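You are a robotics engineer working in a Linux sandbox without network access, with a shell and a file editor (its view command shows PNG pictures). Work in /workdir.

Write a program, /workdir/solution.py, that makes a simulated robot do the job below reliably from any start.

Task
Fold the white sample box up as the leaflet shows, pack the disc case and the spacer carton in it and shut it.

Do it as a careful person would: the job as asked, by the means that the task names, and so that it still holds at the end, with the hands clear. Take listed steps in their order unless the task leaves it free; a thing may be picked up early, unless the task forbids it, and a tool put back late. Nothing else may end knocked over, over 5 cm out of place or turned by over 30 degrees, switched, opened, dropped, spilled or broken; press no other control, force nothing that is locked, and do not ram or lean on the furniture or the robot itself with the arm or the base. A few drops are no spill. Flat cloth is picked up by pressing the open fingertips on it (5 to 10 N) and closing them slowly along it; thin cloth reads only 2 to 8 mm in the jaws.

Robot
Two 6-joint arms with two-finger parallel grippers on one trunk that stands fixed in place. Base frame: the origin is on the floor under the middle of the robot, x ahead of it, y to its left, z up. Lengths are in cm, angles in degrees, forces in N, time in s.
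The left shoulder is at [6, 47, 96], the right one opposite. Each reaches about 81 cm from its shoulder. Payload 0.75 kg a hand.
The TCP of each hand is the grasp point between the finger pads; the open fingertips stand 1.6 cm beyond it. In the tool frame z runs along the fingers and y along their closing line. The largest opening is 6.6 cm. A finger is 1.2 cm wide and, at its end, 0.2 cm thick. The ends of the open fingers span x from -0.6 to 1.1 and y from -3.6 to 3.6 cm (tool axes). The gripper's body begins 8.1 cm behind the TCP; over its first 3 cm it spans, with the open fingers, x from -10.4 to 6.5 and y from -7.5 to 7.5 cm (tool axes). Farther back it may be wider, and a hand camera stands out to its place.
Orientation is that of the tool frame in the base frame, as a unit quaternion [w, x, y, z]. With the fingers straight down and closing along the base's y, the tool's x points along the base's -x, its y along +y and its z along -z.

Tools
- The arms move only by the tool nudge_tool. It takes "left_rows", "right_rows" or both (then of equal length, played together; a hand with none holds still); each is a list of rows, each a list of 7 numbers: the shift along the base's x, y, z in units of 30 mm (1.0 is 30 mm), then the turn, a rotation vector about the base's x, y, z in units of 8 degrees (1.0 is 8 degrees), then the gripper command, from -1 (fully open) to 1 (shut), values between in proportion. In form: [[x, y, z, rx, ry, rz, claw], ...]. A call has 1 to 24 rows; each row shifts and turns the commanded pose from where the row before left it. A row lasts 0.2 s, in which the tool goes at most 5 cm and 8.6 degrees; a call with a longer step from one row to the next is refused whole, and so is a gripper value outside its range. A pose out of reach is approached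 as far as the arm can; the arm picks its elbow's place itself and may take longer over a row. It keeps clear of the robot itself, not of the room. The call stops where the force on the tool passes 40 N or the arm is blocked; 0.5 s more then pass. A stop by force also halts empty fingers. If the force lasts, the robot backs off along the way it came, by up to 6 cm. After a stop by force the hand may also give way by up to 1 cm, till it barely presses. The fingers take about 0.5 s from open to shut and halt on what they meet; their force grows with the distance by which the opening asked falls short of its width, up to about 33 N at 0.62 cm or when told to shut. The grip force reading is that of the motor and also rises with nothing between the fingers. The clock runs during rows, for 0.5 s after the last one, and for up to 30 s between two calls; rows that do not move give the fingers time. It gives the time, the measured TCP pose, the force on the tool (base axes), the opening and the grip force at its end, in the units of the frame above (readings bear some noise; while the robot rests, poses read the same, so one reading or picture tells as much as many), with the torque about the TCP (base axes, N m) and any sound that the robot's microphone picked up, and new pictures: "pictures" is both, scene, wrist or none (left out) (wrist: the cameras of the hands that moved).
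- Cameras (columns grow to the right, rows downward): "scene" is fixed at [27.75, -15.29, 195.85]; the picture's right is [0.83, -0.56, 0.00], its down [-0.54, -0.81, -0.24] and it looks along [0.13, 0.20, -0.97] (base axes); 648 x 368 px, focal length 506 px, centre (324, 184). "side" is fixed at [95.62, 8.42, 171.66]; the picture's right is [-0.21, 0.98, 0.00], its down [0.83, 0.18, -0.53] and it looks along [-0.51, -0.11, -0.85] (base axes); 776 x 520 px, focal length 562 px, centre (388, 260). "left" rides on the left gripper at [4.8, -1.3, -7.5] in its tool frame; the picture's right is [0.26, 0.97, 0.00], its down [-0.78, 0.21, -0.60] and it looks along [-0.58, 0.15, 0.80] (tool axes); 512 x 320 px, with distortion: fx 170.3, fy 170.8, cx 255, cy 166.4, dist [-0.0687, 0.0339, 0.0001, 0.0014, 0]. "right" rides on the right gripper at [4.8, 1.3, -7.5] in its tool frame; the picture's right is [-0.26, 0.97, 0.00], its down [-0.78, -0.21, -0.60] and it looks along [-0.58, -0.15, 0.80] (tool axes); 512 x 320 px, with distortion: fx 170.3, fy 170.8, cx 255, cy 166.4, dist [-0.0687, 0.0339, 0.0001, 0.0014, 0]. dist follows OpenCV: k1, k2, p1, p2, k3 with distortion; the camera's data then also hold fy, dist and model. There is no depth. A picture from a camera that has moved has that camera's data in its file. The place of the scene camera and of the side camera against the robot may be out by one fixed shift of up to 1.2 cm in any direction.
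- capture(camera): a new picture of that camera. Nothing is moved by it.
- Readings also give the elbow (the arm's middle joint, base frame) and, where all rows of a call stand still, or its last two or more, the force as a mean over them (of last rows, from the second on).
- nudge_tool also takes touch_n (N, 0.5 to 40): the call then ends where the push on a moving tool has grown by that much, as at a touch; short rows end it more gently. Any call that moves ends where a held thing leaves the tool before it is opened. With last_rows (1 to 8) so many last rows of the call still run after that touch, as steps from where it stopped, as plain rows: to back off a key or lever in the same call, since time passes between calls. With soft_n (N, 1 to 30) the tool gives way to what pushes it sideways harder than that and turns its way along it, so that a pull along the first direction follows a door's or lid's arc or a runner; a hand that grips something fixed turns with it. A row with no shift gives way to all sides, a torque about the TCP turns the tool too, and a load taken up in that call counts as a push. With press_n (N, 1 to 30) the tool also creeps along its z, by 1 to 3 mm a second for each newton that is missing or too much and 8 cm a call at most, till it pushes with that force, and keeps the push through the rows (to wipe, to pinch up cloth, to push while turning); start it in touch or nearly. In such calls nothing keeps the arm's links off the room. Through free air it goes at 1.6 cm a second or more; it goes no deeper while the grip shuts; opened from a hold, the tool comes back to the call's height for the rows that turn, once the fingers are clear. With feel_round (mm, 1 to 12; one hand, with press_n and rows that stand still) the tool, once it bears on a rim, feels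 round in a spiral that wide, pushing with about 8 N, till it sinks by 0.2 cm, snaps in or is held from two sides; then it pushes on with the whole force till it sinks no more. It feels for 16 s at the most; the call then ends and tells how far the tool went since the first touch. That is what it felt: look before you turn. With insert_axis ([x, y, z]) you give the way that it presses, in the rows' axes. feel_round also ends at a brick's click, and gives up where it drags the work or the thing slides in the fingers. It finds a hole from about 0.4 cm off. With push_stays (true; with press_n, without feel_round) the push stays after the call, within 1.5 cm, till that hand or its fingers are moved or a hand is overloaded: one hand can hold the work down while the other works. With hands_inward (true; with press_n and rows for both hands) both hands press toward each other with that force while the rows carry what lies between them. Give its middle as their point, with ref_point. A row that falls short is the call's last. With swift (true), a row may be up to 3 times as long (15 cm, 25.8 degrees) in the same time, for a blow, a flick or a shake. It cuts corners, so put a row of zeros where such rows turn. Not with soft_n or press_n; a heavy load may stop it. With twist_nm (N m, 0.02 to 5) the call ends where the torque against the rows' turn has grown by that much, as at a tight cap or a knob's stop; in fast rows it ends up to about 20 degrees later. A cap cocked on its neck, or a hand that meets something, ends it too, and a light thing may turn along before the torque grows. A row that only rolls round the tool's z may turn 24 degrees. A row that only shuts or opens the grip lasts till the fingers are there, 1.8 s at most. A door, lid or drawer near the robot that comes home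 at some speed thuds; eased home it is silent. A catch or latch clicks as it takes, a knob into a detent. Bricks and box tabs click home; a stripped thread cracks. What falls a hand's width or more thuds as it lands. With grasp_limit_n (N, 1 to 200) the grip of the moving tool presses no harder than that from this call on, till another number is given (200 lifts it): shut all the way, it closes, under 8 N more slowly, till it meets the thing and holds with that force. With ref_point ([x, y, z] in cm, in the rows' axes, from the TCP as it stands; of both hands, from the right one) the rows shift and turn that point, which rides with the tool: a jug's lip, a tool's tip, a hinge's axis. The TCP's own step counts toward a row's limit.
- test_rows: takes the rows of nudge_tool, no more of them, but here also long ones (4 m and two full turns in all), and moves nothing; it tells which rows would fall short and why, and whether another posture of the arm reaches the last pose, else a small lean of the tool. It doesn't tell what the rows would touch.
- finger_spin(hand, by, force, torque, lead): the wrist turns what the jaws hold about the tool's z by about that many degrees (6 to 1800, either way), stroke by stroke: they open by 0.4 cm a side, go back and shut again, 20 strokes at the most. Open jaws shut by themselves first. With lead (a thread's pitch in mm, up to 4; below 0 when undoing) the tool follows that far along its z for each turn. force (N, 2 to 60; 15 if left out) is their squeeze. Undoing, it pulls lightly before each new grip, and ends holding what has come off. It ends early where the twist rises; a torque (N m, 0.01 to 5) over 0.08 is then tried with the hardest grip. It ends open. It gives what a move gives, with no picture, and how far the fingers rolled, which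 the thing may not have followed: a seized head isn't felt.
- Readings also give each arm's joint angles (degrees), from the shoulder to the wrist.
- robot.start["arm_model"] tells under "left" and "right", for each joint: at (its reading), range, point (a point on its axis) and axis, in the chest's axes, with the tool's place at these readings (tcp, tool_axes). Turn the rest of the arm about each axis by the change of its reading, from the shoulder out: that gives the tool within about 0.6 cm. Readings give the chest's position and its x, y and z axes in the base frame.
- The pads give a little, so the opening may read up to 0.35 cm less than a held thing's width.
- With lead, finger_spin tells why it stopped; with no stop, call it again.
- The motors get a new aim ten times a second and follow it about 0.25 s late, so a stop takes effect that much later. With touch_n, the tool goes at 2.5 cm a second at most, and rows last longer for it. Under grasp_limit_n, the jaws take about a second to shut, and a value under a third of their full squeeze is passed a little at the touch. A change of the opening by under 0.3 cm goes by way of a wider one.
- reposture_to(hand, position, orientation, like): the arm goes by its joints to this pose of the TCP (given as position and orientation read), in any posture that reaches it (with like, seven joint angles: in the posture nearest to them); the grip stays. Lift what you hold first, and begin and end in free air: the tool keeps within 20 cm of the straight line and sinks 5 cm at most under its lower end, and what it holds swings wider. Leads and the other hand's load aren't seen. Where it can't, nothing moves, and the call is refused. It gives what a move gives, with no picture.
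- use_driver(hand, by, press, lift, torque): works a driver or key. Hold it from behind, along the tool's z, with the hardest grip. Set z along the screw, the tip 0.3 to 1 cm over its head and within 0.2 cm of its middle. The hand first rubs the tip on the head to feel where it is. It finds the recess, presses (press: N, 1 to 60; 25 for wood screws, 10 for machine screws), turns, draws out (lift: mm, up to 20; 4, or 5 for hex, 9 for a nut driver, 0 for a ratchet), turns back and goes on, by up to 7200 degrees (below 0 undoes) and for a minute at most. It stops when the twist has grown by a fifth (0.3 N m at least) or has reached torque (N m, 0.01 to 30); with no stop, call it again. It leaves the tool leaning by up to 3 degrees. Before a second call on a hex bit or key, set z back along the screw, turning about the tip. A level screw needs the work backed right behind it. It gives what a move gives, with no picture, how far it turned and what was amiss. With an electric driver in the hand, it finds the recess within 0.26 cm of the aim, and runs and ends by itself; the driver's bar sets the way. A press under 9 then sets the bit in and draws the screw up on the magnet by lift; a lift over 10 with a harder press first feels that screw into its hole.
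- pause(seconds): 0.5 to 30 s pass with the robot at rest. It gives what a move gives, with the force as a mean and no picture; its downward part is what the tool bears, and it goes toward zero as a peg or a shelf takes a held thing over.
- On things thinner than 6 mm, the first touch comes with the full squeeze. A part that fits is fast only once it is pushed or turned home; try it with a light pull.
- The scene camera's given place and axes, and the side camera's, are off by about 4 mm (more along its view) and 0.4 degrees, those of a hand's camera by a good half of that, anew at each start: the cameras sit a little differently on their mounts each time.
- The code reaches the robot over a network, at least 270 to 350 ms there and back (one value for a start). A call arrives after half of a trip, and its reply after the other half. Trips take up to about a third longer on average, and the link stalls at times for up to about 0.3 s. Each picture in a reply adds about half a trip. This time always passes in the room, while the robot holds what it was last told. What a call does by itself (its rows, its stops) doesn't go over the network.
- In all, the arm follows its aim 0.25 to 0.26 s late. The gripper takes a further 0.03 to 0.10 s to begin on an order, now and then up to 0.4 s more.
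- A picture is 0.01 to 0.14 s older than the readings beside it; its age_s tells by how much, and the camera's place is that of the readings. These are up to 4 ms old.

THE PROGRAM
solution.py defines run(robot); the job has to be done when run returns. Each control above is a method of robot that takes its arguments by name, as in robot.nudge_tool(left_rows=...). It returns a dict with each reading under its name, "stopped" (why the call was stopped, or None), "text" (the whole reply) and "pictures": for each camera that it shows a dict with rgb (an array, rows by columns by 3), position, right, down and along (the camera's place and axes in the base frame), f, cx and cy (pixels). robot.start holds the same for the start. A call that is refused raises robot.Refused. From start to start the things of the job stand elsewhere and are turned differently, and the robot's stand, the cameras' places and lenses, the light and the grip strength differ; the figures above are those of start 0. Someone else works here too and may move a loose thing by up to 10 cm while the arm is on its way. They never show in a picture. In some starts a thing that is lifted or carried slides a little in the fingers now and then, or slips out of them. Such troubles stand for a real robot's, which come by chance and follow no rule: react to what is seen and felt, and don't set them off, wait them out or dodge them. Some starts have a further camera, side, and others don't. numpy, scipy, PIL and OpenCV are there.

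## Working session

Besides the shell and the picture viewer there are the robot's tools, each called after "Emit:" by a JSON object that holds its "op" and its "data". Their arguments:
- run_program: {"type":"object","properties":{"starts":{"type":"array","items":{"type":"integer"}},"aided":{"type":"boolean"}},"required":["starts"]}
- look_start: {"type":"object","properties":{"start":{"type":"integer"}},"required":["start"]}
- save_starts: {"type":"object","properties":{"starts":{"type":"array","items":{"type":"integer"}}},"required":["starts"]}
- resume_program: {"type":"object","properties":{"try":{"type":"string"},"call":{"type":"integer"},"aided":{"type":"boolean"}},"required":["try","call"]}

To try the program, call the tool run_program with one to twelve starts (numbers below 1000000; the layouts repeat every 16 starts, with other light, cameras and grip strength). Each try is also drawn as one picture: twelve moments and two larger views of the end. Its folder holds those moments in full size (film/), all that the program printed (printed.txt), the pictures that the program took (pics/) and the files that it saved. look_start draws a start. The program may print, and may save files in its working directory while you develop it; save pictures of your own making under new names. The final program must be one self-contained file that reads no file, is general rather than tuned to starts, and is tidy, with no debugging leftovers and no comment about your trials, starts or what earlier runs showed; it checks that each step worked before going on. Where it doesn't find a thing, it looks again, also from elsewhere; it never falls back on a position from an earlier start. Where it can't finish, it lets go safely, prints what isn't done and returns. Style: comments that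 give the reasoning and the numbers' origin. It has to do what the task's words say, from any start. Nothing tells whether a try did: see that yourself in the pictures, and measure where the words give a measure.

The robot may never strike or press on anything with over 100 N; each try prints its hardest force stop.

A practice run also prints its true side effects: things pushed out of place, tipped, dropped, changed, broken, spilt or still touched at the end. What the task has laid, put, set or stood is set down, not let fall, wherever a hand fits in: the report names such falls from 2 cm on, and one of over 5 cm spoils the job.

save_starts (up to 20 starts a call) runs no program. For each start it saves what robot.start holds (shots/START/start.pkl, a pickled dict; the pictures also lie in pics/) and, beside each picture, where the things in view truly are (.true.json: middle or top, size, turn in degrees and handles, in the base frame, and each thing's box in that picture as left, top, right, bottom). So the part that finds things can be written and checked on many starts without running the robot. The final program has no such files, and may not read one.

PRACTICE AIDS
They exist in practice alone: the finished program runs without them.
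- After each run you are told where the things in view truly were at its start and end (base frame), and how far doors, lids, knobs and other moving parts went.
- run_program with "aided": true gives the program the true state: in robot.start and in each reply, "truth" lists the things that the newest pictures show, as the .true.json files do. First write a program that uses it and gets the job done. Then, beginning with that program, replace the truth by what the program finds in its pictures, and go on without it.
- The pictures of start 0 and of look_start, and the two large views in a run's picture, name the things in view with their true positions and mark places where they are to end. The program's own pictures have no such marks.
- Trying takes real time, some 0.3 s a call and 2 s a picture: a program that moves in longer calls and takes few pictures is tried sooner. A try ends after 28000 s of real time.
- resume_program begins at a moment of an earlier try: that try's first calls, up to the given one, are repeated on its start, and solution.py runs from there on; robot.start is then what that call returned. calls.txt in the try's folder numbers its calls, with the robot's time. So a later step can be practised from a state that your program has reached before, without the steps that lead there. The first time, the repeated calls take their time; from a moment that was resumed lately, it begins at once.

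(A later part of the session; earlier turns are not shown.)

```bash
cd /workdir && cat src/e_rig.py src/f_plan.py
```

```text
# ---------------------------------------------------------------- moving

class Rig:
    """Both arms, the cameras and the tracker."""

    def __init__(self, robot):
        self.robot = robot
        self.arms = {hand: Arm(hand, robot.start) for hand in HANDS}
        self.tracker = Tracker(self.arms)
        self.reply = robot.start
        self.clicks = 0

    def call(self, control, **arguments):
        try:
            self.reply = reply = getattr(self.robot, control)(**arguments)
        except self.robot.Refused as refusal:
            for arm in self.arms.values():
                arm.stay()
                arm.sure = False
            raise Stopped(str(refusal)) from refusal
        self.clicks += sum(line.count("click") for line in reply["text"].splitlines() if line.startswith("heard"))
        for hand, arm in self.arms.items():
            arm.read(reply)
            self.tracker.age(hand)

    def resend(self, hand):
        """Gives a hand its aim anew. Rows are relative, and a stop puts the aims of both hands
        back to where the hands then are, which is known only to about a centimetre."""
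        arm = self.arms[hand]
        p, R = arm.aim[:2]
        x, y, z, w = Rotation.from_matrix(R).as_quat().tolist()
        self.call("reposture_to", hand=hand, position=(p - R @ TIP).tolist(), orientation=[w, x, y, z],
                  like=np.insert(np.degrees(arm.q), 2, 0).tolist())
        arm.sure = not self.reply["stopped"]

    def aims(self, hand, way, step=2.0):
        """Aims along waypoints (place, axes, opening, load); None keeps a value as it is."""
        arm, aims = self.arms[hand], []
        for point in way:
            now = (*arm.target(), arm.opening, arm.load)
            p, R, opening, load = (b if a is None else a for a, b in zip([*point] + [None] * 4, now))
            spin = rotvec(R @ now[1].T)
            n = int(max(np.linalg.norm(p - now[0]) / step, np.degrees(np.linalg.norm(spin)) / min(7, 3.5 * step))) + 1
            for s in np.arange(1, n + 1) / n:
                q, _, spare = arm.ik(now[0] + s * (p - now[0]), turn(s * spin) @ now[1])
                q = arm.goal + (q - arm.error - arm.goal + np.pi) % (2 * np.pi) - np.pi
                if spare < 0:
                    raise Stopped("a pose is out of the %s arm's reach" % hand)
                aims.append(arm.lead_to(q, now[2] + s * (opening - now[2]), now[3] + s * (load - now[3])))
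        return aims + arm.lead_to_rest()

    def play(self, hand, aims, **options):
        """Sends aims as rows. Fingers that fold a flap touch and leave it as if they had lost a
        held thing; that stop is passed over unless the hand is carrying something."""
        arm = self.arms[hand]
        while aims:
            for each in HANDS:
                if not self.arms[each].sure:
                    self.resend(each)
            legs = [rows_between(*pair) for pair in zip([arm.aim] + aims, aims[:24])]
            ends = np.cumsum([len(leg) for leg in legs])
            n = np.searchsorted(ends, 24, "right")
            self.call("nudge_tool", **{hand + "_rows": sum(legs[:n], [])}, **options)
            stop = self.reply["stopped"]
            if stop:
                for each in HANDS:
                    self.arms[each].sure = False
                if len(arm.held) or "left the tool" not in stop:
                    arm.stay()
                    raise Stopped(stop)
                row = re.search(r"row (\d+)", stop)
                n = np.clip(np.searchsorted(ends, int(row[1]) if row else 24) + 1, 1, n)
            arm.sure &= "out of reach" not in self.reply["text"]
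            arm.aim, aims = aims[n - 1], aims[n:]
            if len(arm.held) and not arm.grips():
                arm.stay()
                raise Stopped("the %s hand has lost what it held" % hand)

    def move(self, hand, *way, step=2.0, **options):
        self.play(hand, self.aims(hand, way, step), **options)

    def withdraw(self, hand, opening=None):
        """Opens a hand a little and lifts it by 7 cm from wherever it has stopped."""
        arm = self.arms[hand]
        p, R = arm.pose()
        arm.opening = arm.gap
        self.move(hand, (p + 0.3 * EZ, R, min(OPEN, arm.gap + 1) if opening is None else opening, 0 * EZ), (), (p + 7 * EZ,))

    def settle(self, hand, p=None, R=None, within=0.13):
        """Brings a hand in free air to rest at its target."""
        arm = self.arms[hand]
        p0, R0 = arm.target()
        p, R = p0 if p is None else p, R0 if R is None else R
        if np.linalg.norm(p - p0) > 0.02 or np.linalg.norm(R - R0) > 0.002:
            self.move(hand, (p, R))
        for _ in range(3):
            if np.linalg.norm(arm.pose()[0] - p) < within:
                break
            arm.learn()
            arm.goal = arm.q.copy()
            self.move(hand, (p, R))

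    def picture(self, camera):
        view = View(camera, self.robot.capture(camera=camera)["pictures"][camera])
        self.tracker.aim(view)
        return view

    def look(self, camera):
        view = self.picture(camera)
        if camera in HANDS and self.arms[camera].gap > OPEN - 0.05 and not self.arms[camera].load.any():
            self.tracker.find_fingers(view)
        self.fit = self.tracker.update(view)
        return view


# ---------------------------------------------------------------- planning

# The gripper as balls: centre (tool axes, from the point between the fingertips) and radius.
BODY = np.array([(0, 4.9, -12, 2.8), (0, -4.9, -12, 2.8), (0, 0, -12.5, 3.2), (-8.3, 0, -12.9, 3.2),
                 (-4, 0, -14, 3), (4.4, 0, -9.8, 2.3), (0, 0, -17, 3.5), (0, 0, -22, 4)])
FINGERS = np.array([(0, s * 0.6 * r, z, r) for s in (1, -1) for z, r in ((-0.7, 0.6), (-3, 1.2), (-6.5, 1.9))])
RADII = np.r_[FINGERS[:, 3], BODY[:, 3], [3.8] * 6, 4.5]      # the last seven: forearm and elbow
IS_BODY = slice(len(FINGERS), len(FINGERS) + len(BODY))
DOWN = frame(-EZ, EY)


def hand_balls(p, R, gap):
    """Centres of the balls of fingers and gripper, for one pose or an array of them."""
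    apart = np.r_[np.sign(FINGERS[:, 1]), np.zeros(len(BODY))][:, None] * EY / 2
    local = np.vstack([FINGERS, BODY])[:, :3] + apart * np.asarray(gap)[..., None, None]
    return p[..., None, :] + local @ np.swapaxes(R, -1, -2)


def arm_balls(hand, elbow):
    wrist = hand[..., -1:, :]
    return np.concatenate([hand, wrist + (elbow[..., None, :] - wrist) * np.arange(1, 8)[:, None] / 7], -2)


def between(a, b):
    """The least clearance between two arms, each given as the centres of its balls."""
    distance = np.linalg.norm(a[..., :, None, :] - b[..., None, :, :], axis=-1)
    return (distance - RADII[:, None] - RADII).min((-1, -2))


class Solid:
    """A convex obstacle, as the planes (normal, offset) that bound it in its own frame."""

    def __init__(self, planes, centre=np.zeros(3), axes=np.eye(3)):
        planes = np.array(planes, float)
        planes /= np.linalg.norm(planes[:, :3], axis=1)[:, None]
        self.normals = planes[:, :3] @ axes.T
        self.offsets = planes[:, 3] + self.normals @ centre

    @classmethod
    def block(cls, size, centre, axes=np.eye(3)):
        return cls([(*(s * e), half) for e, half in zip(np.eye(3), vec(*size) / 2) for s in (1, -1)], centre, axes)

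    def distance(self, points):
        return (points @ self.normals.T - self.offsets).max(-1)


# The robot's own platform, which carries the arms, and the column under it.
TRUNK = {"platform": Solid.block((60, 140, 8), vec(-10, 0, 88)), "column": Solid.block((22, 22, 84), vec(0, 0, 42))}


class Role:
    """The ways in which one hand could do its part of a step.

    Each way is a cost, its settings, and the poses (place, axes, opening) that it passes in the
    box frame. Ways on which the gripper would meet the table or a standing panel are dropped.
    beside tells a helping hand which of the other hand's poses it has to keep clear of. A hand
    that presses down, on the flat blank or at its last pose, needs the table under its fingers.
    """

    def __init__(self, ways, angles, beside=slice(None, None, 2), hands=HANDS, presses=False):
        self.beside, self.hands = beside, hands
        p, R, gap = (np.array([[pose[i] for pose in poses] for _, _, poses in ways]) for i in range(3))
        balls, walls = hand_balls(p, R, gap), standing(angles)[::2]
        body, radii = balls[:, :, IS_BODY], RADII[IS_BODY]
        keep = np.flatnonzero((body[..., 2] - radii).min((1, 2)) > 0.6)
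        keep = [i for i in keep if not len(walls) or (cdist(body[i].reshape(-1, 3), walls).min(1)
                                                      .reshape(-1, len(radii)) > radii + 0.3).all()]
        self.p, self.R, self.balls = p[keep], R[keep], balls[keep]
        self.pressed = self.p[..., 2] < 0.5
        self.pressed[:, -1] |= presses
        self.cost = np.array([ways[i][0] for i in keep], float)
        self.settings = [ways[i][1] for i in keep]


class Planner(Rig):
    """Chooses hands and postures, and takes the hands there without meeting anything."""

    def __init__(self, robot):
        super().__init__(robot)
        self.solids = dict(TRUNK)
        self.table = None       # the part of its top that has been seen, as a Solid

    def clearance(self, balls, radii=RADII, ignore=()):
        return np.min([(solid.distance(balls) - radii).min(-1) for name, solid in self.solids.items() if name not in ignore], 0)

    def options(self, hand, role, box, least, ignore):
        """The ways that this hand can take with the box at that place: index, cost and balls."""
        arm, (B, c) = self.arms[hand], box
        q, elbow, reach = arm.ik(role.p @ B.T + c, B @ role.R)
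        q = q - arm.error
        # The aim of a pressing shoulder leads by 0.05 radians; a straight wrist is singular.
        low, high = np.maximum(arm.limits[:, 0] + 0.12, [-9, -9, -9, -9, 0.3, -9]), arm.limits[:, 1] - [0.12, 0.05, 0.12, 0.12, 0.12, 0.12]
        # What is to spare, in cm.
        spare = np.minimum(reach - 0.7, (np.minimum(q - low, high - q) * [12, 24, 12, 12, 12, 12]).min(-1)).min(-1)
        index = np.flatnonzero((hand in role.hands) & (spare > least) & (np.abs(np.diff(q, axis=1)).max((1, 2), initial=0) < 2))
        balls = arm_balls(role.balls[index] @ B.T + c, elbow[index])
        spare = np.minimum(spare[index], self.clearance(balls, ignore=ignore).min(-1, initial=99) - 0.8)
        over = -self.table.distance(balls[:, :, [0, 3]]).min(-1)
        spare = np.minimum(spare, np.where(role.pressed[index], over, 99).min(-1, initial=99))
        cost = role.cost[index] + 3 * np.exp(-spare / 2) + 0.2 * np.abs(q[index, :, 3]).mean(1)
        order = [i for i in np.argsort(cost) if spare[i] > least]
        return index[order], cost[order], balls[order]

    def plan(self, roles, box=None, least=0.0, ignore=()):
        """The cheapest (hand, settings) for each role, or None. One hand takes the first role. The
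        other one takes the rest, and keeps still at each one's last pose while the first works."""
        box, found = box or self.tracker.box(), []
        for worker, helper in (HANDS, HANDS[::-1]):
            index, cost, balls = self.options(worker, roles[0], box, least, ignore)
            helps = [self.options(helper, role, box, least, ignore) for role in roles[1:] if len(index)]
            for i in range(min(len(index), 12 if helps else 1) if all(len(h[0]) for h in helps) else 0):
                total, chosen = cost[i], [(worker, roles[0].settings[index[i]])]
                for role, (index2, cost2, balls2) in zip(roles[1:], helps):
                    apart = between(balls[i, None, role.beside], balls2[:60, -1:]).min(1)
                    costs = np.where(apart > 1.5, cost2[:60] + 3 * np.exp(1 - apart / 2), np.inf)
                    total += costs.min()
                    chosen.append((helper, role.settings[index2[costs.argmin()]]))
                if total < np.inf:
                    found.append((total, chosen))
        return min(found, key=lambda f: f[0])[1] if found else None

    def world(self, p=None, R=None, opening=None, load=None):
        """A waypoint given in the box frame, in the base frame."""
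        B, c = self.tracker.box()
        return (None if p is None else c + B @ p, None if R is None else B @ R, opening, None if load is None else B @ load)

    def local(self, hand):
        B, c = self.tracker.box()
        p, R = self.arms[hand].pose()
        return (p - c) @ B, B.T @ R

    def go(self, hand, *way, **options):
        self.move(hand, *(self.world(*point) for point in way), **options)

    def balls(self, hand, q):
        arm = self.arms[hand]
        p, R, _, points = arm.links(q + arm.error)
        return arm_balls(hand_balls(p, R, arm.gap), points[..., 2, :])

    def room(self, hand, route):
        """Along a route of postures, the clearance from solids, other arm, table and box."""
        arm, other = self.arms[hand], HANDS[hand == "left"]
        p, R = arm.links(route + arm.error)[:2]
        balls = self.balls(hand, route)
        points = np.concatenate([balls, p[:, None] + arm.held @ R.transpose(0, 2, 1)], 1)
        radii = np.r_[RADII, np.zeros(len(arm.held))]
        B, c = self.tracker.box()
        walls = cdist(((points - c) @ B).reshape(-1, 3), self.walls).min(1, initial=99).reshape(points.shape[:2])
        return np.array([self.clearance(points, radii), between(balls, self.balls(other, self.arms[other].q)) - 1.5,
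                         (points[..., 2] - radii).min(1) - TABLE - 1.5, (walls - radii).min(1)])

    def travel(self, hand, p, R, opening=None):
        """Goes to a pose by the joints. Routes by way of two more postures are tried, shortest
        first, for one that passes everything by 2.5 cm, or near its ends by as much as they do."""
        arm = self.arms[hand]
        goal, _, reach = arm.ik(p, R)
        if reach < 0:
            raise Stopped("a pose is out of the %s arm's reach" % hand)
        first, goal = arm.goal, goal - arm.error
        self.walls = standing(self.tracker.angles())[::2]
        ends = self.room(hand, np.array([first, goal])) - 0.4
        rng = self.tracker.rng
        lifts = [(0, 0), (0.06, 0), (0.12, 0), (0.25, 0), (0.45, 0.2), (0.7, 0.4), (0.5, 0.7), (1, 0.8)]
        detours = [np.tile(vec(0, -lift, tuck, 0, 0, 0), (2, 1)) for lift, tuck in lifts]
        detours += [size * (vec(0, -0.6, 0.3, 0, 0, 0) + vec(0.4, 0.3, 0.4, 0.3, 0.3, 0) * rng.standard_normal((2, 6)))
                    for size in np.linspace(0.2, 1.2, 250)]
        least = np.inf
        for detour in detours:
            corners = [first, first + detour[0], goal + detour[1], goal]
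            route = np.vstack([np.linspace(a, b, int(np.abs(b - a).max() / 0.09) + 2)[1:]
                               for a, b in zip(corners, corners[1:]) if np.abs(b - a).max() > 0] or [goal])
            beyond = np.maximum(arm.limits[:, 0] - route, route - arm.limits[:, 1]).max()
            wanted = np.minimum(*(ends[:, [i]] + 5 * np.abs(route - q).max(1) for i, q in enumerate((first, goal)))).clip(None, 2.5)
            lack = (wanted - self.room(hand, route)).max(1).clip(0).sum() + 50 * max(0, beyond)
            if lack < least:
                least, best = lack, route
            if not lack:
                break
        if least > 3:
            raise Failed("the %s hand finds no free way" % hand)
        self.lack = least
        opening = arm.opening if opening is None else opening
        self.play(hand, [arm.lead_to(q, opening, np.zeros(3)) for q in best] + arm.lead_to_rest())

    def park(self, *hands):
        """High beside its own shoulder, a hand is out of the cameras' and the other hand's way."""
        for hand in hands:
            arm = self.arms[hand]
            p = arm.shoulder + vec(21, -8 * np.sign(arm.shoulder[1]), 9)
            if np.linalg.norm(arm.pose()[0] - p) > 3:
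                self.travel(hand, p, DOWN, OPEN)
```

```bash
cd /workdir && cat src/g_ways.py
```

```text
# ---------------------------------------------------------------- the hands' poses at the box

SIDES = ("left side", "right side")
EARS = tuple(f"{side} {end} ear" for end in ("back", "front") for side in ("left", "right"))
LID_FLAPS = ("tuck", "left wing", "right wing")
HOVER = 7.0
LID_UP = 82     # how far the back wall and the lid are raised before packing; they sink back to about 45
HELD = 85       # a side is held at this angle while its ear is folded: past 92 the ear scrapes the blank
# For each kind of flap: its depth, where along its hinge it has that depth, and how far inside
# the hinge the planted fingertip stands (for the inner wall: on the narrow top of the wall).
EDGES = {"side": (5.11, np.arange(-7, 7.1, 1.75), 1.05), "inner": (4.94, (0,), 0.4),
         "wing": (4.32, np.arange(20.5, 28.6, 2), 1.2), "tuck": (4.31, np.arange(-6, 6.1, 2), 1.2)}


def edge_of(flap):
    return EDGES[flap.split()[-1]]


def straddle(flap, settings, inset, tilt, gap, lift=0.0):
    """The pose with one fingertip planted inset inside a flap's hinge, and the other one a gap
    away toward the flap, raised by the angle tilt."""
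    along, lean, flip = settings
    _, hinge, out, _ = PANELS[flap]
    axis = cross(out, EZ)
    planted = hinge * (1 - np.abs(axis)) + along * np.abs(axis) - inset * out + (CARD / 2 + lift) * EZ
    R = rot(axis, tilt) @ rot(out, lean) @ frame(-EZ, flip * out)
    corner = 0.48 * R[:, 0] * -np.sign(R[2, 0]) if lean else 0      # a leaning tip stands on its corner
    return planted + flip * R[:, 1] * gap / 2 - corner, R, gap


def straddle_role(flap, angles):
    _, spots, inset = edge_of(flap)
    stations = (inset, 0, OPEN, HOVER), (inset, 0, OPEN), (inset, 20, 6), (inset, 40, 5), (5.5, 0, OPEN), (5.5, 42, 4), (4, 42, 3)
    return Role([(0.1 * abs(along - np.mean(spots)) + 0.025 * lean ** 2, s, [straddle(flap, s, *at) for at in stations])
                 for along in spots for lean in (0, -8, 8, -15, 15) for flip in (1, -1) for s in [(along, lean, flip)]], angles)


def pinch_pose(settings, angles, lift=0.0):
    """The fingers on both faces of an upright flap, 2.2 cm down from its edge."""
    flap, along, lean, flip = settings
    (depth, _, _), (_, hinge, out, _), (M, t) = edge_of(flap), PANELS[flap], fold(angles)[flap]
    axis = np.abs(cross(out, EZ))
    p = M @ (hinge * (1 - axis) + along * axis + (depth - 2.2) * out) + t
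    return p + lift * EZ, M @ rot(EZ, lean) @ frame(-out, flip * EZ)


def pinch_role(flaps, angles, presses=False):
    """Pinches near the box's middle come first; they keep 3 cm off the ends of a flap's edge."""
    ways = []
    for flap in flaps:
        middle = np.mean(edge_of(flap)[1])
        for along in middle + (vec(-2.5, 0, 2.5) if "wing" in flap else vec(-5, -2.5, 0, 2.5, 5)):
            for s in [(flap, along, lean, flip) for lean in (0, -15, 15, -30, 30, -42, 42) for flip in (1, -1)]:
                poses = [(*pinch_pose(s, angles, lift), 3) for lift in (5, 0)]
                ways.append((abs(s[2]) / 20 + np.linalg.norm(poses[1][0]) / 8, s, poses))
    return Role(ways, angles, presses=presses)


def hold_role(spots, gap, angles):
    """Both fingertips pressed on the blank at one of the spots (x, y, cost)."""
    ways = []
    for x, y, cost in spots:
        for yaw in range(0, 360, 30):
            for lean in (0, -18, 18, -33, 33):
                R = rot(EZ, yaw) @ rot(EY, lean) @ DOWN
                p = vec(x, y, CARD + 0.48 * abs(R[2, 0]))
                fingers = hand_balls(p, R, gap)[:len(FINGERS)]
                if (cdist(fingers, standing(angles)).min(1, initial=9) > FINGERS[:, 3] + 0.5).all():
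                    ways.append((cost + abs(lean) / 30, (p, R, gap), [(p + HOVER * EZ, R, gap), (p, R, gap)]))
    return Role(ways, angles, presses=True)


def against(point, normal, R, top):
    """The pose in which the shut fingers, tips near point, just touch a panel through that point
    from the side that its normal points to. The panel ends at the height top."""
    corners = np.array([(x, y, 0) for x in (-0.48, 0.48) for y in (-0.24, 0.24)]) @ R.T
    flanks = np.array([(x, y, -1) for x in (-0.35, 0.22) for y in (-0.39, 0.39)]) @ R.T
    rims = corners + flanks * ((top - point[2] - corners[:, 2]) / flanks[:, 2]).clip(0)[:, None]
    return point - normal * (np.vstack([corners, rims]) @ normal).min(), R, 0.0


def ear_pose(ear, R, side, angle, lift=0.0):
    """The shut fingers on the outer face of an ear that is folded by angle."""
    M, t = fold({PANELS[ear][0]: side, ear: angle})[ear]
    _, hinge, out, _ = PANELS[ear]
    point, top = (M @ vec(np.sign(hinge[0]) * x, hinge[1] + 3.7 * out[1], 0) + t for x in (12.5, 14.07))
    p, R, gap = against(point, -M[:, 2], R, top[2])
    return p + lift * EZ, R, gap


def ear_role(ear, angles):
    ways = []
    for lean, toward in [(0, 0)] + [(lean, toward) for lean in (15, 28, 38) for toward in range(0, 360, 45)]:
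        for yaw in range(0, 360, 60):
            R = rot(rot(EZ, toward) @ EX, lean) @ rot(EZ, yaw) @ DOWN
            stations = (-60, 4), (-60, 0), (0, 0), (45, 0), (90, 0), (150, 0), (70, 4)
            ways.append((lean / 12, R, [ear_pose(ear, R, HELD, *at) for at in stations]))
    return Role(ways, angles)


def front_pose(settings, u, z, tilt, gap):
    """The outer fingertip u in front of the front wall's hinge at the height z, with the hand
    leaning outward by tilt, so that the inner fingertip is the higher one."""
    along, lean, flip = settings
    R = rot(EX, tilt) @ rot(EY, lean) @ frame(-EZ, flip * EY)
    return vec(along, -9.15 - u, z + 0.48 * abs(R[2, 0])) + flip * R[:, 1] * gap / 2, R, gap


def spoke(radius, angle, side=0.0):
    """A point (u, z) on the front wall's outer face, or side farther out, when it stands at angle."""
    c, s = np.cos(np.radians(angle)), np.sin(np.radians(angle))
    return radius * vec(c, s) + (CARD / 2 + side) * vec(s, -c) + vec(0, CARD / 2)


def front_pinch(settings, angle, lift=0.0):
    """The shut fingers on the standing inner wall, which is a handle on the front wall."""
    tilt = np.radians(0.75 * angle)
    u, z = spoke(5.78, angle, -CARD / 2) + 2.7 * vec(-np.sin(tilt), np.cos(tilt))
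    return front_pose(settings, u, z + lift, -np.degrees(tilt), 0)


def front_lift(settings, angle):
    """The outer finger as a ramp under the front wall. Its face stands at 63 degrees, so up to
    that angle it carries the wall's end, and from there on the fingertip does."""
    u, z = spoke(4.2, angle) if angle > 63 else spoke(5.9, angle) - np.interp(angle, (10, 45), (0.6, 1.7)) * vec(0.45, 0.89)
    return front_pose(settings, u, max(z, 0.35), 32, OPEN)


def front_roll(settings, angle):
    """The outer fingertip on the front wall, and the inner one on the inner wall when that has
    been rolled over by angle (180: home). The two hinges act like one between them. The front
    wall is kept short of upright at first, lest it get between sides that still lean outward."""
    front, lever = np.interp(angle, (130, 165), (84, 90)), np.interp(angle, (110, 150), (3.4, 4.0))
    c, s = np.cos(np.radians(angle)), np.sin(np.radians(angle))
    inner = spoke(5.55, front, -np.interp(angle, (140, 180), (0.35, 0.84))) + lever * vec(-s, c) + CARD / 2 * vec(c, s)
    tilt = np.interp(angle, (75, 85, 110, 130), (32, 27, 14, 0))
    u, z = spoke(inner[1] + (inner[0] - 0.5) * np.tan(np.radians(tilt)), front)
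    gap = (u - inner[0]) / np.cos(np.radians(tilt))
    return front_pose(settings, u, inner[1] - gap * np.sin(np.radians(tilt)), tilt, gap)


def front_settings():
    """Only in the middle can the inner finger pass between the ears."""
    return [(abs(lean) / 8, (0, lean, flip)) for lean in (0, -10, 10, -20, 20) for flip in (1, -1)]


def raise_role(angles):
    return Role([(cost, s, [front_pinch(s, 0, 5), front_pinch(s, 0), front_pinch(s, 20), front_pinch(s, 42)])
                 for cost, s in front_settings()], angles)


def front_role(angles):
    return Role([(cost, s, [front_pose(s, 7, HOVER, 32, OPEN), front_pose(s, 7, 0.4, 32, OPEN), front_lift(s, 45), front_lift(s, 90),
                            front_roll(s, 120), front_roll(s, 180), front_pose(s, 1, HOVER, 0, 3)]) for cost, s in front_settings()], angles)


def latch_role(angles):
    """The shut fingers on the top of the rolled wall, with their flat ends across it."""
    ways = []
    for x in (-7, -5.5, 5.5, 7):
        for lean in (0, 15, 28, 40):
            for across in (0, -15, 15, -28):
                for flip in (1, -1):
                    R = rot(EX, across) @ rot(EY, lean * np.sign(x)) @ frame(-EZ, flip * EX)
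                    p = vec(x, -8.7, 5.39 + 0.24 * abs(R[2, 1]) + 0.3 * abs(R[2, 0]))
                    ways.append((lean / 25 + abs(across) / 15, (p, R), [(p + 4 * EZ, R, 0), (p, R, 0)]))
    return Role(ways, angles, slice(-2, -1), presses=True)


def lid_angles(total):
    """Lifted by its far end, the lid bends mostly at the foot of the back wall."""
    return {"back": 0.85 * total, "lid": 0.15 * total}


def lid_pinch(settings, total, lift=0.0):
    """The fingers on a wing of the lid when that has risen by total. The hand follows only part
    of the turn; the wing swivels between the pads."""
    wing, first, last, flip = settings
    M, t = fold({**lid_angles(total), wing: 90})[wing]
    R = rot(EX, first + (last - first) * total / LID_UP) @ frame(-EZ, flip * EX)
    return M @ vec(10.9 * PANELS[wing][2][0], 24.5, CARD / 2) + t + lift * M[:, 0] * PANELS[wing][2][0], R


def lift_role(angles):
    return Role([(abs(first) / 30 + abs(last - 25) / 20, s, [(*lid_pinch(s, *at), 3) for at in ((0, 5), (0, 0), (40, 0), (45, 4), (LID_UP, 0))])
                 for wing in LID_FLAPS[1:] for first in (0, -15, 15) for last in (15, 25, 35) for flip in (1, -1)
                 for s in [(wing, first, last, flip)]], angles)


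def lid_push(settings, total, back=0.0):
    """The shut fingers behind the lid when that has turned by total, or so far back from there.

    While the lid overhangs, their flank pushes its end. Then their tips slide down to 6 cm from
    its hinge, which brings the back wall upright before the wings enter, and out again."""
    x, R = settings
    M, t = fold({"back": min(total, 90), "lid": max(total - 90, 0)})["lid"]
    if total < 88:
        end = M @ vec(x, 31.6, 0) + t
        p = against(end - 3 * EZ, EY, R, end[2])[0] + back * EY
    else:
        along = np.interp(total, (90, 104, 114, 128, 143), (14, 9, 6.2, 6.2, 9.5))
        p = M @ vec(x, 14.27 + along, -back - np.abs(M[:, 2] @ R) @ (0.48, 0.24, 0)) + t
    return p, R, 0.0


def shut_role(angles):
    ways = []
    for x in (0, -4):
        for lean in (22, 32):
            for side in (0, -15):
                for yaw in (0, 90, 180, 270):
                    s = x, rot(EX, -lean) @ rot(EY, side) @ rot(EZ, -yaw) @ DOWN
                    ways.append((abs(x) / 8 + abs(side) / 15, s, [lid_push(s, *at) for at in ((35, 3), (60, 0), (90, 0), (130, 0), (150, 0), (175, 0))]))
    return Role(ways, angles, slice(None))


def steady_role(angles):
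    """The shut fingers on top of the front wall, with the gripper outside the lid's sweep."""
    ways = []
    for x in (0, -4, 4):
        for lean in (15, 25, 35):
            for side in (0, -15):
                for yaw in (90, 270):
                    R = rot(EX, lean) @ rot(EY, side) @ rot(EZ, yaw) @ DOWN
                    p = vec(x, -8.9, 5.39 + np.abs(R[2, :2]) @ (0.48, 0.24)) + 0.3 * np.sign(R[1, 0]) * R[:, 0] * [1, 1, 0]
                    if (np.hypot(*(hand_balls(p, R, 0)[IS_BODY, 1:] - (9.15, 5.27)).T) > RADII[IS_BODY] + 18.3).all():
                        ways.append((abs(x) / 8 + abs(side) / 15 + lean / 40, (p, R, 0.0), [(p + HOVER * EZ, R, 0), (p, R, 0)]))
    return Role(ways, angles, presses=True)


def grasp_pose(settings, lift=0.0):
    """The fingers across a block that lies along x, so far off its middle toward the hand. The hand
    leans about the closing line and rolls only a little, since both pads have to reach down the
    block's sides."""
    (lean, off, roll), spin = settings
    R = rot(EZ, spin) @ rot(EX, roll) @ DOWN @ rot(EY, lean)
    return rot(EZ, spin) @ vec(off * np.sign(lean), 0, 0.75 + np.abs(R[2, :2]) @ (0.48, 1.2) + lift), R


def grasp_role(grips, angles, spot=np.zeros(3), lift=4.0, hands=HANDS):
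    return Role([(abs(grip[0]) / 15 + grip[1] / 2 + abs(grip[2]) / 6, s,
                  [(spot + p, R, OPEN) for p, R in (grasp_pose(s, lift), grasp_pose(s))])
                 for grip in grips for spin in (0, 180) for s in [(grip, spin)]], angles, hands=hands)


def rake_role(size, out):
    """The shut fingers pressed behind the face of a block that looks toward out, and drawn back by
    4.5 cm. If they reach only its top, the block follows about half of that."""
    ways = []
    for lean, toward in [(0, 0)] + [(lean, toward) for lean in (25, 38, 46) for toward in range(0, 360, 15)]:
        for yaw in (90, 270):
            R = rot(EZ, toward) @ rot(EX, lean) @ rot(EZ, yaw) @ DOWN
            edge = (out / 2 + EZ) * size
            for cost, p in ((0, against(edge - 0.5 * EZ, out, R, size[2])[0]), (5, edge - 0.9 * out + 0.48 * abs(R[2, 0]) * EZ)):
                ways.append((cost + lean / 20, (p, R, out), [(p + shift, R, 0.0) for shift in (3 * EZ, 0, -4.5 * out)]))
    return Role(ways, {})


def make_roles():
    """For each step, in the leaflet's order, what it asks of one hand or of two."""
    angles, roles = dict.fromkeys(SIDES, 90), {}
    for side in SIDES:
        roles[side] = [straddle_role(side, {**angles, side: 0})]
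    for ear in EARS:
        roles[ear] = [ear_role(ear, angles), pinch_role([PANELS[ear][0]], angles, True)]
        angles[ear] = 85
    roles["inner"] = [straddle_role("inner", angles)]
    on_floor = hold_role([(x, y, abs(y - 3.5)) for x in (-2, 0, 2) for y in (2.5, 4, 5.5)], 2.0, angles)
    roles["raise"] = [raise_role(angles), on_floor]
    roles["front"] = [front_role(angles), on_floor, latch_role(angles)]
    angles.update(front=90, top=90, inner=90)
    for flap in LID_FLAPS:
        roles[flap] = [straddle_role(flap, angles)]
        angles[flap] = 95
    roles["back"] = [lift_role(angles), hold_role([(x, y, abs(y + 2) / 3) for x in (-3, 0, 3) for y in (-4, -2, 0)], 2.0, angles)]
    roles["lid"] = [shut_role(angles), steady_role(angles)]
    return roles
```

```bash
cd /workdir && cat src/i_fold.py
```

```text
# ---------------------------------------------------------------- folding

PRESS = 24.0     # a planted fingertip holds about half of this sideways


def peak_for(rest):
    """A crease springs back to five eighths of the angle that it was bent to, less 4 degrees. Its
    friction also keeps it at any angle up to 15 degrees short of that."""
    return (rest + 4) / 0.625


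class Folder(Finder):
    """The steps that fold the blank."""

    def __init__(self, robot):
        super().__init__(robot)
        self.roles = make_roles()
        self.todo = list(self.roles)
        self.set = {}       # the angles to which flaps have sprung back

    def choose(self, step):
        """Hands and settings for a step. If none will do, the box is moved to where some will."""
        for _ in range(4):
            plan = self.plan(self.roles[step])
            if plan:
                self.park(*(hand for hand in HANDS if hand not in dict(plan)))
                return plan
            self.relocate([step] + [other for other in self.todo if other != step and other in self.roles])
        raise Failed("no hand reaches the %s" % step)

    def handles(self):
        return [flap for flap in SIDES + LID_FLAPS if self.tracker.angles()[flap] > 60]

    def find_place(self, steps, pinch):
        """The nearest place to which the box can be drawn and where most of the next steps can be
        done: the boxes on the way there, the hand and the settings of its pinch."""
        B, c = self.tracker.box()
        outline = marks(fold(self.tracker.angles()))[0][::3]
        footing = np.array([(x, y, 0) for x in (-4, 4) for y in (0, 12)])

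        def room(box):
            return min(self.clearance(outline @ box[0].T + box[1], 0) - 2, -self.table.distance(footing @ box[0].T + box[1]).max())

        moves = [(x, y, yaw) for x in range(-24, 25, 2) for y in range(-30, 31, 2) for yaw in range(-63, 64, 7)]
        least, best, most = min(0, room((B, c)) - 0.01), None, 0
        for x, y, yaw in sorted(moves, key=lambda m: np.hypot(np.hypot(m[0], m[1]), 0.3 * m[2])):
            end = rot(EZ, yaw) @ B, c + vec(x, y, 0)
            if not (26 < end[1][0] < 56 and abs(end[1][1]) < 25) or room(end) < 0:
                continue
            if not all(self.plan(self.roles[step], end, 1.0) for step in steps[most::-1]):
                continue
            way = [(rot(EZ, s * yaw) @ B, c + s * vec(x, y, 0)) for s in np.linspace(0, 1, 8)]
            if min(map(room, way)) < least:
                continue
            pinches = []
            for hand in HANDS:
                costs = np.full((len(way), len(pinch.cost)), np.inf)
                for row, box in zip(costs, way):
                    index, cost, _ = self.options(hand, pinch, box, 0, ())
                    row[index] = cost
                pinches.append((costs.max(0).min(), hand, costs.max(0).argmin()))
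            cost, hand, index = min(pinches)
            if cost < np.inf:
                best, most = (way, hand, pinch.settings[index]), most + 1
                while most < len(steps) and self.plan(self.roles[steps[most]], end, 1.0):
                    most += 1
                if most == len(steps):
                    break
        self.found = most
        return best

    def relocate(self, steps):
        """Draws the box over the table by one of its upright flaps."""
        place = self.handles() and self.find_place(steps, pinch_role(self.handles(), self.tracker.angles()))
        if not place:
            raise Failed("the box cannot be brought to where a hand reaches the %s" % steps[0])
        way, hand, settings = place
        self.park(HANDS[hand == "left"])
        p, R = self.pinch(hand, settings)
        self.move(hand, *((c + B @ (p + 0.1 * EZ), B @ R) for B, c in way), step=1)
        self.settle(hand, within=0.3)
        self.note("drawn", hand, self.found)
        self.tracker.put(*way[-1])
        self.unpinch(hand, settings)
        self.measure(hand, {settings[0]: (self.tracker.angles()[settings[0]], 3)}, 1.5)

    def pinch(self, hand, settings):
        angles = self.tracker.angles()
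        self.approach(hand, *pinch_pose(settings, angles, 5), 3.5)
        self.go(hand, pinch_pose(settings, angles), (None, None, 0), (), (), (), grasp_limit_n=25)
        if not 0.05 < self.arms[hand].gap < 0.6:
            raise Stopped("the fingers missed the %s" % settings[0])
        return pinch_pose(settings, angles)

    def unpinch(self, hand, settings):
        """Leaves a flap as far folded as it will stay; its friction keeps it where it is left."""
        flap, angles = settings[0], self.tracker.angles()
        if self.set.get(flap, 0) > 75:
            angles[flap] = 89 if flap in SIDES else self.set[flap]
            self.go(hand, (*pinch_pose(settings, angles), None, 0 * EZ), (), step=0.3)
            self.tracker.expect(flap, angles[flap], 2)
        self.go(hand, (*pinch_pose(settings, angles), 3.5), (), pinch_pose(settings, angles, 5))

    def approach(self, hand, p, R, opening):
        """Takes a hand to a pose in free air by the box, and corrects it by its own camera."""
        if np.linalg.norm(self.local(hand)[0] - p) > 3 or np.trace(self.local(hand)[1].T @ R) < 2.8:
            self.travel(hand, *self.world(p, R)[:2], opening)
        self.go(hand, (p, R, opening))
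        self.sight(hand, p, R)

    def sight(self, hand, p, R):
        for _ in range(3):
            self.settle(hand, *self.world(p, R)[:2])
            self.watch(hand)
            if np.linalg.norm(self.local(hand)[0] - p) < 0.35:
                break

    def measure(self, hand, guesses, slid=0.5):
        """Finds the box again, and the angles of hinges given as name: (guess, spread)."""
        self.tracker.disturb(slid, 3 * slid)
        for hinge, (guess, spread) in guesses.items():
            self.tracker.expect(hinge, guess, spread)
        if slid > 0.6:
            self.look("scene")
        view = self.look(hand)
        for hinge, (guess, spread) in guesses.items():
            self.tracker.scan(view, hinge, guess, spread)

    def bent(self, flap):
        angles = self.tracker.angles()
        return angles[flap] + (angles["top"] if flap == "inner" else 0)

    def guess(self, flap, angle, spread):
        if flap == "inner":
            return {"inner": (angle, spread)}
        return {flap: (angle, spread)}

    def level(self, hand, flap, pose, tilt):
        """Rolls the pressed hand until the outer fingertip only just bears on the table. The
        torque about the TCP tells how the load is shared. Returns the tilt that was found."""
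        arm, axis = self.arms[hand], self.tracker.box()[0] @ cross(PANELS[flap][2], EZ)
        below = False       # whether the outer tip has been felt to bear
        for _ in range(14):
            outer = 0.5 + 100 * axis @ self.reply[hand + "_moment"] / (PRESS * arm.gap)
            below |= outer > 0.3
            if below and outer < 0.3 or tilt < -7:
                break
            tilt += (0.5 if outer > 0.75 else 0.25) if below else -0.7
            self.go(hand, pose(tilt), ())
        return tilt

    def stroke(self, hand, flap, settings, grip):
        """Plants one fingertip inside the hinge, nips the flap's edge with the other one and rolls
        the hand over the planted tip. Only friction carries the edge. It is scarcest at 14 to 17
        degrees, where the crease begins to yield, so the hand goes slowly there; what little set a
        slipped stroke leaves lets the next one get the fingertip under the edge."""
        arm, (depth, _, inset), angle = self.arms[hand], edge_of(flap), self.bent(flap)
        inset += 0.85 * (flap == "inner" and angle > 6)     # now on the front wall, so that both hinges bend
        span = inset + depth * np.cos(np.radians(angle))
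        tilt, wide = -3 if angle < 6 else -0.5, min(OPEN, span + 0.6 + angle / 30)
        grip = np.interp(angle, (6, 25), (grip, 7))

        def pose(tilt, gap=wide, lift=0.0):
            return straddle(flap, settings, inset, tilt, gap, lift)[:2]

        self.approach(hand, *pose(tilt, wide, 1.5 + depth * np.sin(np.radians(angle))), wide)
        self.sight(hand, *pose(tilt, wide, 0.8))
        self.go(hand, pose(tilt), (None, None, None, -np.interp(angle, (6, 25), (PRESS, 14)) * EZ), (), step=0.4)
        if angle < 6:
            tilt = self.level(hand, flap, pose, tilt)
        self.go(hand, (None, None, span - 1.5), pose(tilt, (span + wide) / 2), pose(tilt, span), (), (), (),
                grasp_limit_n=5 if angle < 6 else grip)
        gap, peak = min(span, arm.gap + 0.1), 0
        self.note("shut", hand, span)
        if angle > 6 or arm.gap > span - 0.8:
            # From about 30 degrees on the edge slides up the finger as the jaws shut.
            while angle > 22 and gap > 1.3 and arm.gap < arm.opening + 0.5:
                gap = max(1.2, min(gap, arm.gap) - 1.2)
                self.go(hand, (*pose(0, gap + 0.6), gap + 0.6), (*pose(0, gap), gap), (), ())
                self.note("gap", hand, gap)
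            gap = min(span, arm.gap + 0.1)
            self.go(hand, pose(tilt + 1, gap), pose(tilt + 2.5, gap))
            slow = np.r_[2.5, 2.5, 4, 6, 8, np.arange(10, 18, 0.7)] if angle < 6 else vec(5, 8, 12, 17)
            for tilts in (tilt + slow, (19, 22, 25, 28), (31, 34, 37, 40)):
                self.go(hand, *(pose(t, gap * (1 - 0.05 * (t / 33) ** 2)) for t in tilts), grasp_limit_n=grip)
                self.note("tilt", hand, tilts[-1])
                tilt = tilts[-1]
                if gap > 2 and self.reply[hand + "_grip_force"] < 3:
                    break
                peak = 120 if gap < 2 else angle + 1.2 * tilt
        gap = arm.gap
        if gap < 2:
            self.go(hand, pose(0, gap), step=1)
            tilt = 0
        self.go(hand, (*pose(tilt, gap), None, 0 * EZ), (*pose(tilt, gap, 0.3), gap + 0.5), (*pose(tilt, gap + 1, 1), min(OPEN, gap + 1.5)),
                (*pose(tilt, OPEN, 2.5), OPEN), pose(0, OPEN, 5.5))
        rest = max(angle, 0.625 * peak - 9 * (1 + 0.5 * (flap == "inner")))
        self.measure(hand, self.guess(flap, rest, 8), 1.0 if peak > 90 else 0.4)

    def overbend(self, hand, flap, settings, peak, seconds=8):
        """Plants one fingertip as far inside the hinge as the jaws allow, and with the other one
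        presses the standing flap down toward it. The lever is two thirds of that inset, which
        keeps the hand's tilt under 42 degrees."""
        depth, angle = edge_of(flap)[0], self.bent(flap)
        double = flap == "inner"        # its two hinges act like one between them, above the board
        shift, rise = (0.35, 0.35) if double else (0, 0)
        inset = min(5.0 if double else 5.6, 6.1 - (depth + shift) * np.cos(np.radians(angle)))
        lever, inward = 0.67 * inset - CARD / 2 - rise, -PANELS[flap][2]
        if inset < depth - 0.3:         # the flap's edge would meet the planted finger
            peak = min(peak, 157)

        def pose(tilt, gap, lift=0.0):
            return straddle(flap, settings, inset + shift, tilt, gap, lift)

        self.approach(hand, *pose(3, OPEN, 6.2))
        self.go(hand, pose(3, OPEN, 0.7))
        self.go(hand, pose(3, OPEN), (None, None, None, -18 * EZ), step=0.4)
        way = []
        for theta in np.radians(np.arange(peak, angle, -6)[::-1]):
            side = CARD / 2 + rise
            x, z = inset + lever * np.cos(theta) + side * np.sin(theta), rise + lever * np.sin(theta) - side * np.cos(theta) - CARD / 2
            help_ = 2 * np.sin(theta) * np.clip((np.degrees(theta) - angle) / 40, 0, 1)
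            way.append((*pose(np.degrees(np.arctan2(z, x)), np.hypot(x, z)), help_ * inward - 18 * EZ))
        self.go(hand, *way, (), step=1, grasp_limit_n=200)
        self.note("over", hand, peak)
        self.call("pause", seconds=seconds)
        self.note("held", hand, peak)
        self.go(hand, *((*point[:3], -10 * EZ) for point in way[::-2]), (None, None, None, 0 * EZ), step=1)
        self.go(hand, pose(20, 6.2, 1), pose(3, OPEN, 3), pose(3, OPEN, 6.2), (pose(3, OPEN, 6.5)[0] + 3 * inward,))
        # A side that is laid right over swings its ears outward, as they meet the blank.
        ears = {ear: (np.interp(peak, (140, 165), (0, -35)), 10) for ear in EARS if PANELS[ear][0] == flap}
        self.measure(hand, {**self.guess(flap, max(angle, 0.625 * peak - 9 * (1 + double)), 6), **ears}, 1.0)

    def crease(self, flap, goal, within=4):
        """Bends a flap that lies flat until it stays at the angle goal."""
        extra = 0
        for attempt in range(12):
            angle = self.set[flap] = self.bent(flap)
            if angle > goal - within:
                return
            (hand, settings), = self.choose(flap)
            try:
                if angle < 50:
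                    self.stroke(hand, flap, settings, (12, 11, 13, 10)[attempt % 4])
                else:
                    self.overbend(hand, flap, settings, min(178, peak_for(goal) + 8 + 12 * (flap == "inner") + extra))
                    extra += min(4, goal - self.bent(flap))
            except Stopped:
                self.withdraw(hand)
                self.measure(hand, self.guess(flap, angle + 10, 15), 1.5)
        raise Failed("the %s would not stay folded" % flap)

    def hold(self, hand, p, R, gap):
        """Presses the blank to the table with both fingertips."""
        self.approach(hand, p + HOVER * EZ, R, gap)
        self.go(hand, (p + 0.7 * EZ,))
        self.go(hand, (p,), (None, None, None, -14 * EZ), step=0.4)

    def let_go(self, hand):
        self.go(hand, (None, None, None, 0 * EZ), (self.local(hand)[0] + HOVER * EZ,))

    def push(self, hand, poses, limit=6.0):
        """Follows poses against a resistance. The arm gives way by up to a centimetre for 3 N, so
        the force that it is missing is added as it goes, up to limit."""
        arm = self.arms[hand]
        for pose in poses:
            J = arm.fk(arm.q)[2][:3]
            miss = (arm.target()[0] - arm.pose()[0]) * [1, 1, 0]
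            load = arm.load + 0.7 * np.linalg.solve(J / STIFFNESS @ J.T, miss)
            self.move(hand, (*self.world(*pose)[:3], load * min(1, limit / (np.linalg.norm(load) + 1e-9))), step=1)
            self.note("push", hand, np.linalg.norm(arm.load))

    def fold_ear(self, ear, goal=89):
        """One hand pinches the side and presses it down while the other one pushes the ear round."""
        (hand, R), (holder, settings) = self.choose(ear)
        side, peak = PANELS[ear][0], peak_for(goal) + 6
        if self.in_way(hand, holder, pinch_pose(settings, self.tracker.angles())):
            self.park(hand)
        self.pinch(holder, settings)
        self.go(holder, pinch_pose(settings, {side: HELD}), (None, None, None, -12 * EZ), step=0.3)
        self.tracker.expect(side, HELD, 3)
        for _ in range(3):
            angle = self.tracker.angles()[ear]
            angle = -62 if angle < 20 else angle - 25
            self.approach(hand, *ear_pose(ear, R, HELD, angle, 3.5))
            self.go(hand, *(ear_pose(ear, R, HELD, a) for a in np.arange(angle, 135, 12)))
            self.push(hand, [ear_pose(ear, R, HELD, peak)] * 3, 3)
            self.go(hand, *((*ear_pose(ear, R, HELD, a), 0 * EZ) for a in np.arange(peak, 62, -15)), ear_pose(ear, R, HELD, 65, 4))
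            self.measure(hand, {ear: (goal, 7), side: (HELD, 3)}, 0.2)
            if self.tracker.angles()[ear] > goal - 7:
                break
            peak = min(165, peak + goal - self.tracker.angles()[ear])
        else:
            raise Failed("the %s would not stay folded" % ear)
        self.unpinch(holder, settings)

    def in_way(self, hand, holder, spot):
        arm = self.arms[holder]
        q = arm.ik(*self.world(*spot)[:2])[0] - arm.error
        return between(self.balls(hand, self.arms[hand].q), self.balls(holder, q)) < 9

    def brace(self, step):
        """Chooses both hands for a step and has the second one hold the floor down."""
        (hand, settings), (holder, spot), *rest = self.choose(step)
        if not self.arms[holder].load.any() or np.linalg.norm(self.local(holder)[0] - spot[0]) > 1 or np.trace(self.local(holder)[1].T @ spot[1]) < 2.9:
            for each in HANDS:
                if self.arms[each].load.any():
                    self.let_go(each)
            if self.in_way(hand, holder, spot):
                self.park(hand)
            self.hold(holder, *spot)
        return hand, settings, *rest

    def raise_front(self):
        """Lifts the front wall by the inner wall, so that it stays ajar and a fingertip gets under it."""
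        hand, settings = self.brace("raise")
        angle = self.tracker.angles()["front"]
        self.approach(hand, *front_pinch(settings, angle, 4.5)[:2], 4)
        self.go(hand, (*front_pinch(settings, angle)[:2], 4), (None, None, 0), (), (), (), grasp_limit_n=20)
        self.note("pinched", hand, 0)
        self.go(hand, *(front_pinch(settings, a) for a in np.linspace(angle, 42, 8)), step=0.5)
        self.note("raised", hand, 50)
        self.call("pause", seconds=4)
        self.go(hand, *(front_pinch(settings, a) for a in (34, 26, 18)), (None, None, 4), (), (*front_pinch(settings, 18, 4.5)[:2], OPEN))
        self.measure(hand, {"front": (20, 5), "inner": (self.tracker.angles()["inner"] - 5, 5)}, 0.2)

    def lock_front(self):
        """Raises the front wall with the outer finger, then rolls the inner wall over the ears
        with the inner finger and squeezes its tabs into the slots."""
        hand, settings, (helper, (top, R)) = self.brace("front")
        clicks = self.clicks
        angle = self.tracker.angles()["front"]
        u, z = spoke(5.9, angle)
        self.approach(hand, *front_pose(settings, u + 1.2, z + HOVER, 32, OPEN))
        self.go(hand, front_pose(settings, u + 1.2, max(z - 0.8, 0.5), 32, OPEN))
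        self.settle(hand)
        self.note("beside", hand, 0)
        self.go(hand, *(front_lift(settings, a) for a in np.arange(angle - 5, 70, 6)), step=0.7, grasp_limit_n=25)
        self.note("lift", hand, 70)
        self.push(hand, [front_lift(settings, a) for a in (76, 82, 84, 84)], 4)
        self.push(hand, [front_roll(settings, a) for a in (70, 85, 100, 110, 120, 130, 140, 150, 160, 170, 180)], 4)
        self.go(hand, (None, None, 0), (), (), ())
        self.note("squeezed", hand, 0)
        for hinge, angle in (("front", 90), ("top", 55), ("inner", 124)):
            self.tracker.expect(hinge, angle, 1)
        self.let_go(helper)
        self.approach(helper, top + 3.5 * EZ, R, 0)
        self.go(helper, (top + 0.8 * EZ,))
        self.go(helper, (top,))
        # The inner wall only slides down while the jaws ease off. A light press brings its tabs
        # to the floor, the squeeze then draws them over the slots, and a hard press snaps them in.
        for press in (27, 30, 32):
            self.go(helper, (None, None, None, -15 * EZ), (), step=0.3)
            self.go(hand, (None, None, 1.02), (), (), (None, None, 1.35), ())
            self.note("open", hand, 1.35)
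            self.arms[hand].goal = self.arms[hand].q.copy()
            self.go(hand, (front_roll(settings, 180)[0], None, 1.35), (None, None, 0), (), (), (), grasp_limit_n=200)
            self.note("squeezed", hand, 0)
            self.go(helper, (None, None, None, -press * EZ), ())
            self.note("pressed", helper, press)
            self.go(hand, (None, None, 1.02), (), (), (None, None, 1.35), ())
            self.note("open", hand, 1.35)
            if self.clicks > clicks:
                break
        self.go(hand, (None, None, 0), (), (), (), (None, None, 1.02), (), (), (None, None, 1.35), ())     # for the second tab
        self.let_go(helper)
        p, R, _ = front_roll(settings, 180)
        self.go(hand, (p, R, None, 0 * EZ), (p, R, 2.6), (), (p + 6 * EZ,), (None, None, OPEN))
        if self.clicks == clicks:
            self.measure(hand, {"front": (52, 8), "top": (30, 8), "inner": (88, 8)}, 0.6)
            raise Stopped("the front wall's tabs have not clicked home")
        for hinge in ("front", "top", "inner", *SIDES, *EARS[2:]):
            self.tracker.expect(hinge, 90, 0.7)
        self.measure(hand, {}, 0.6)
```

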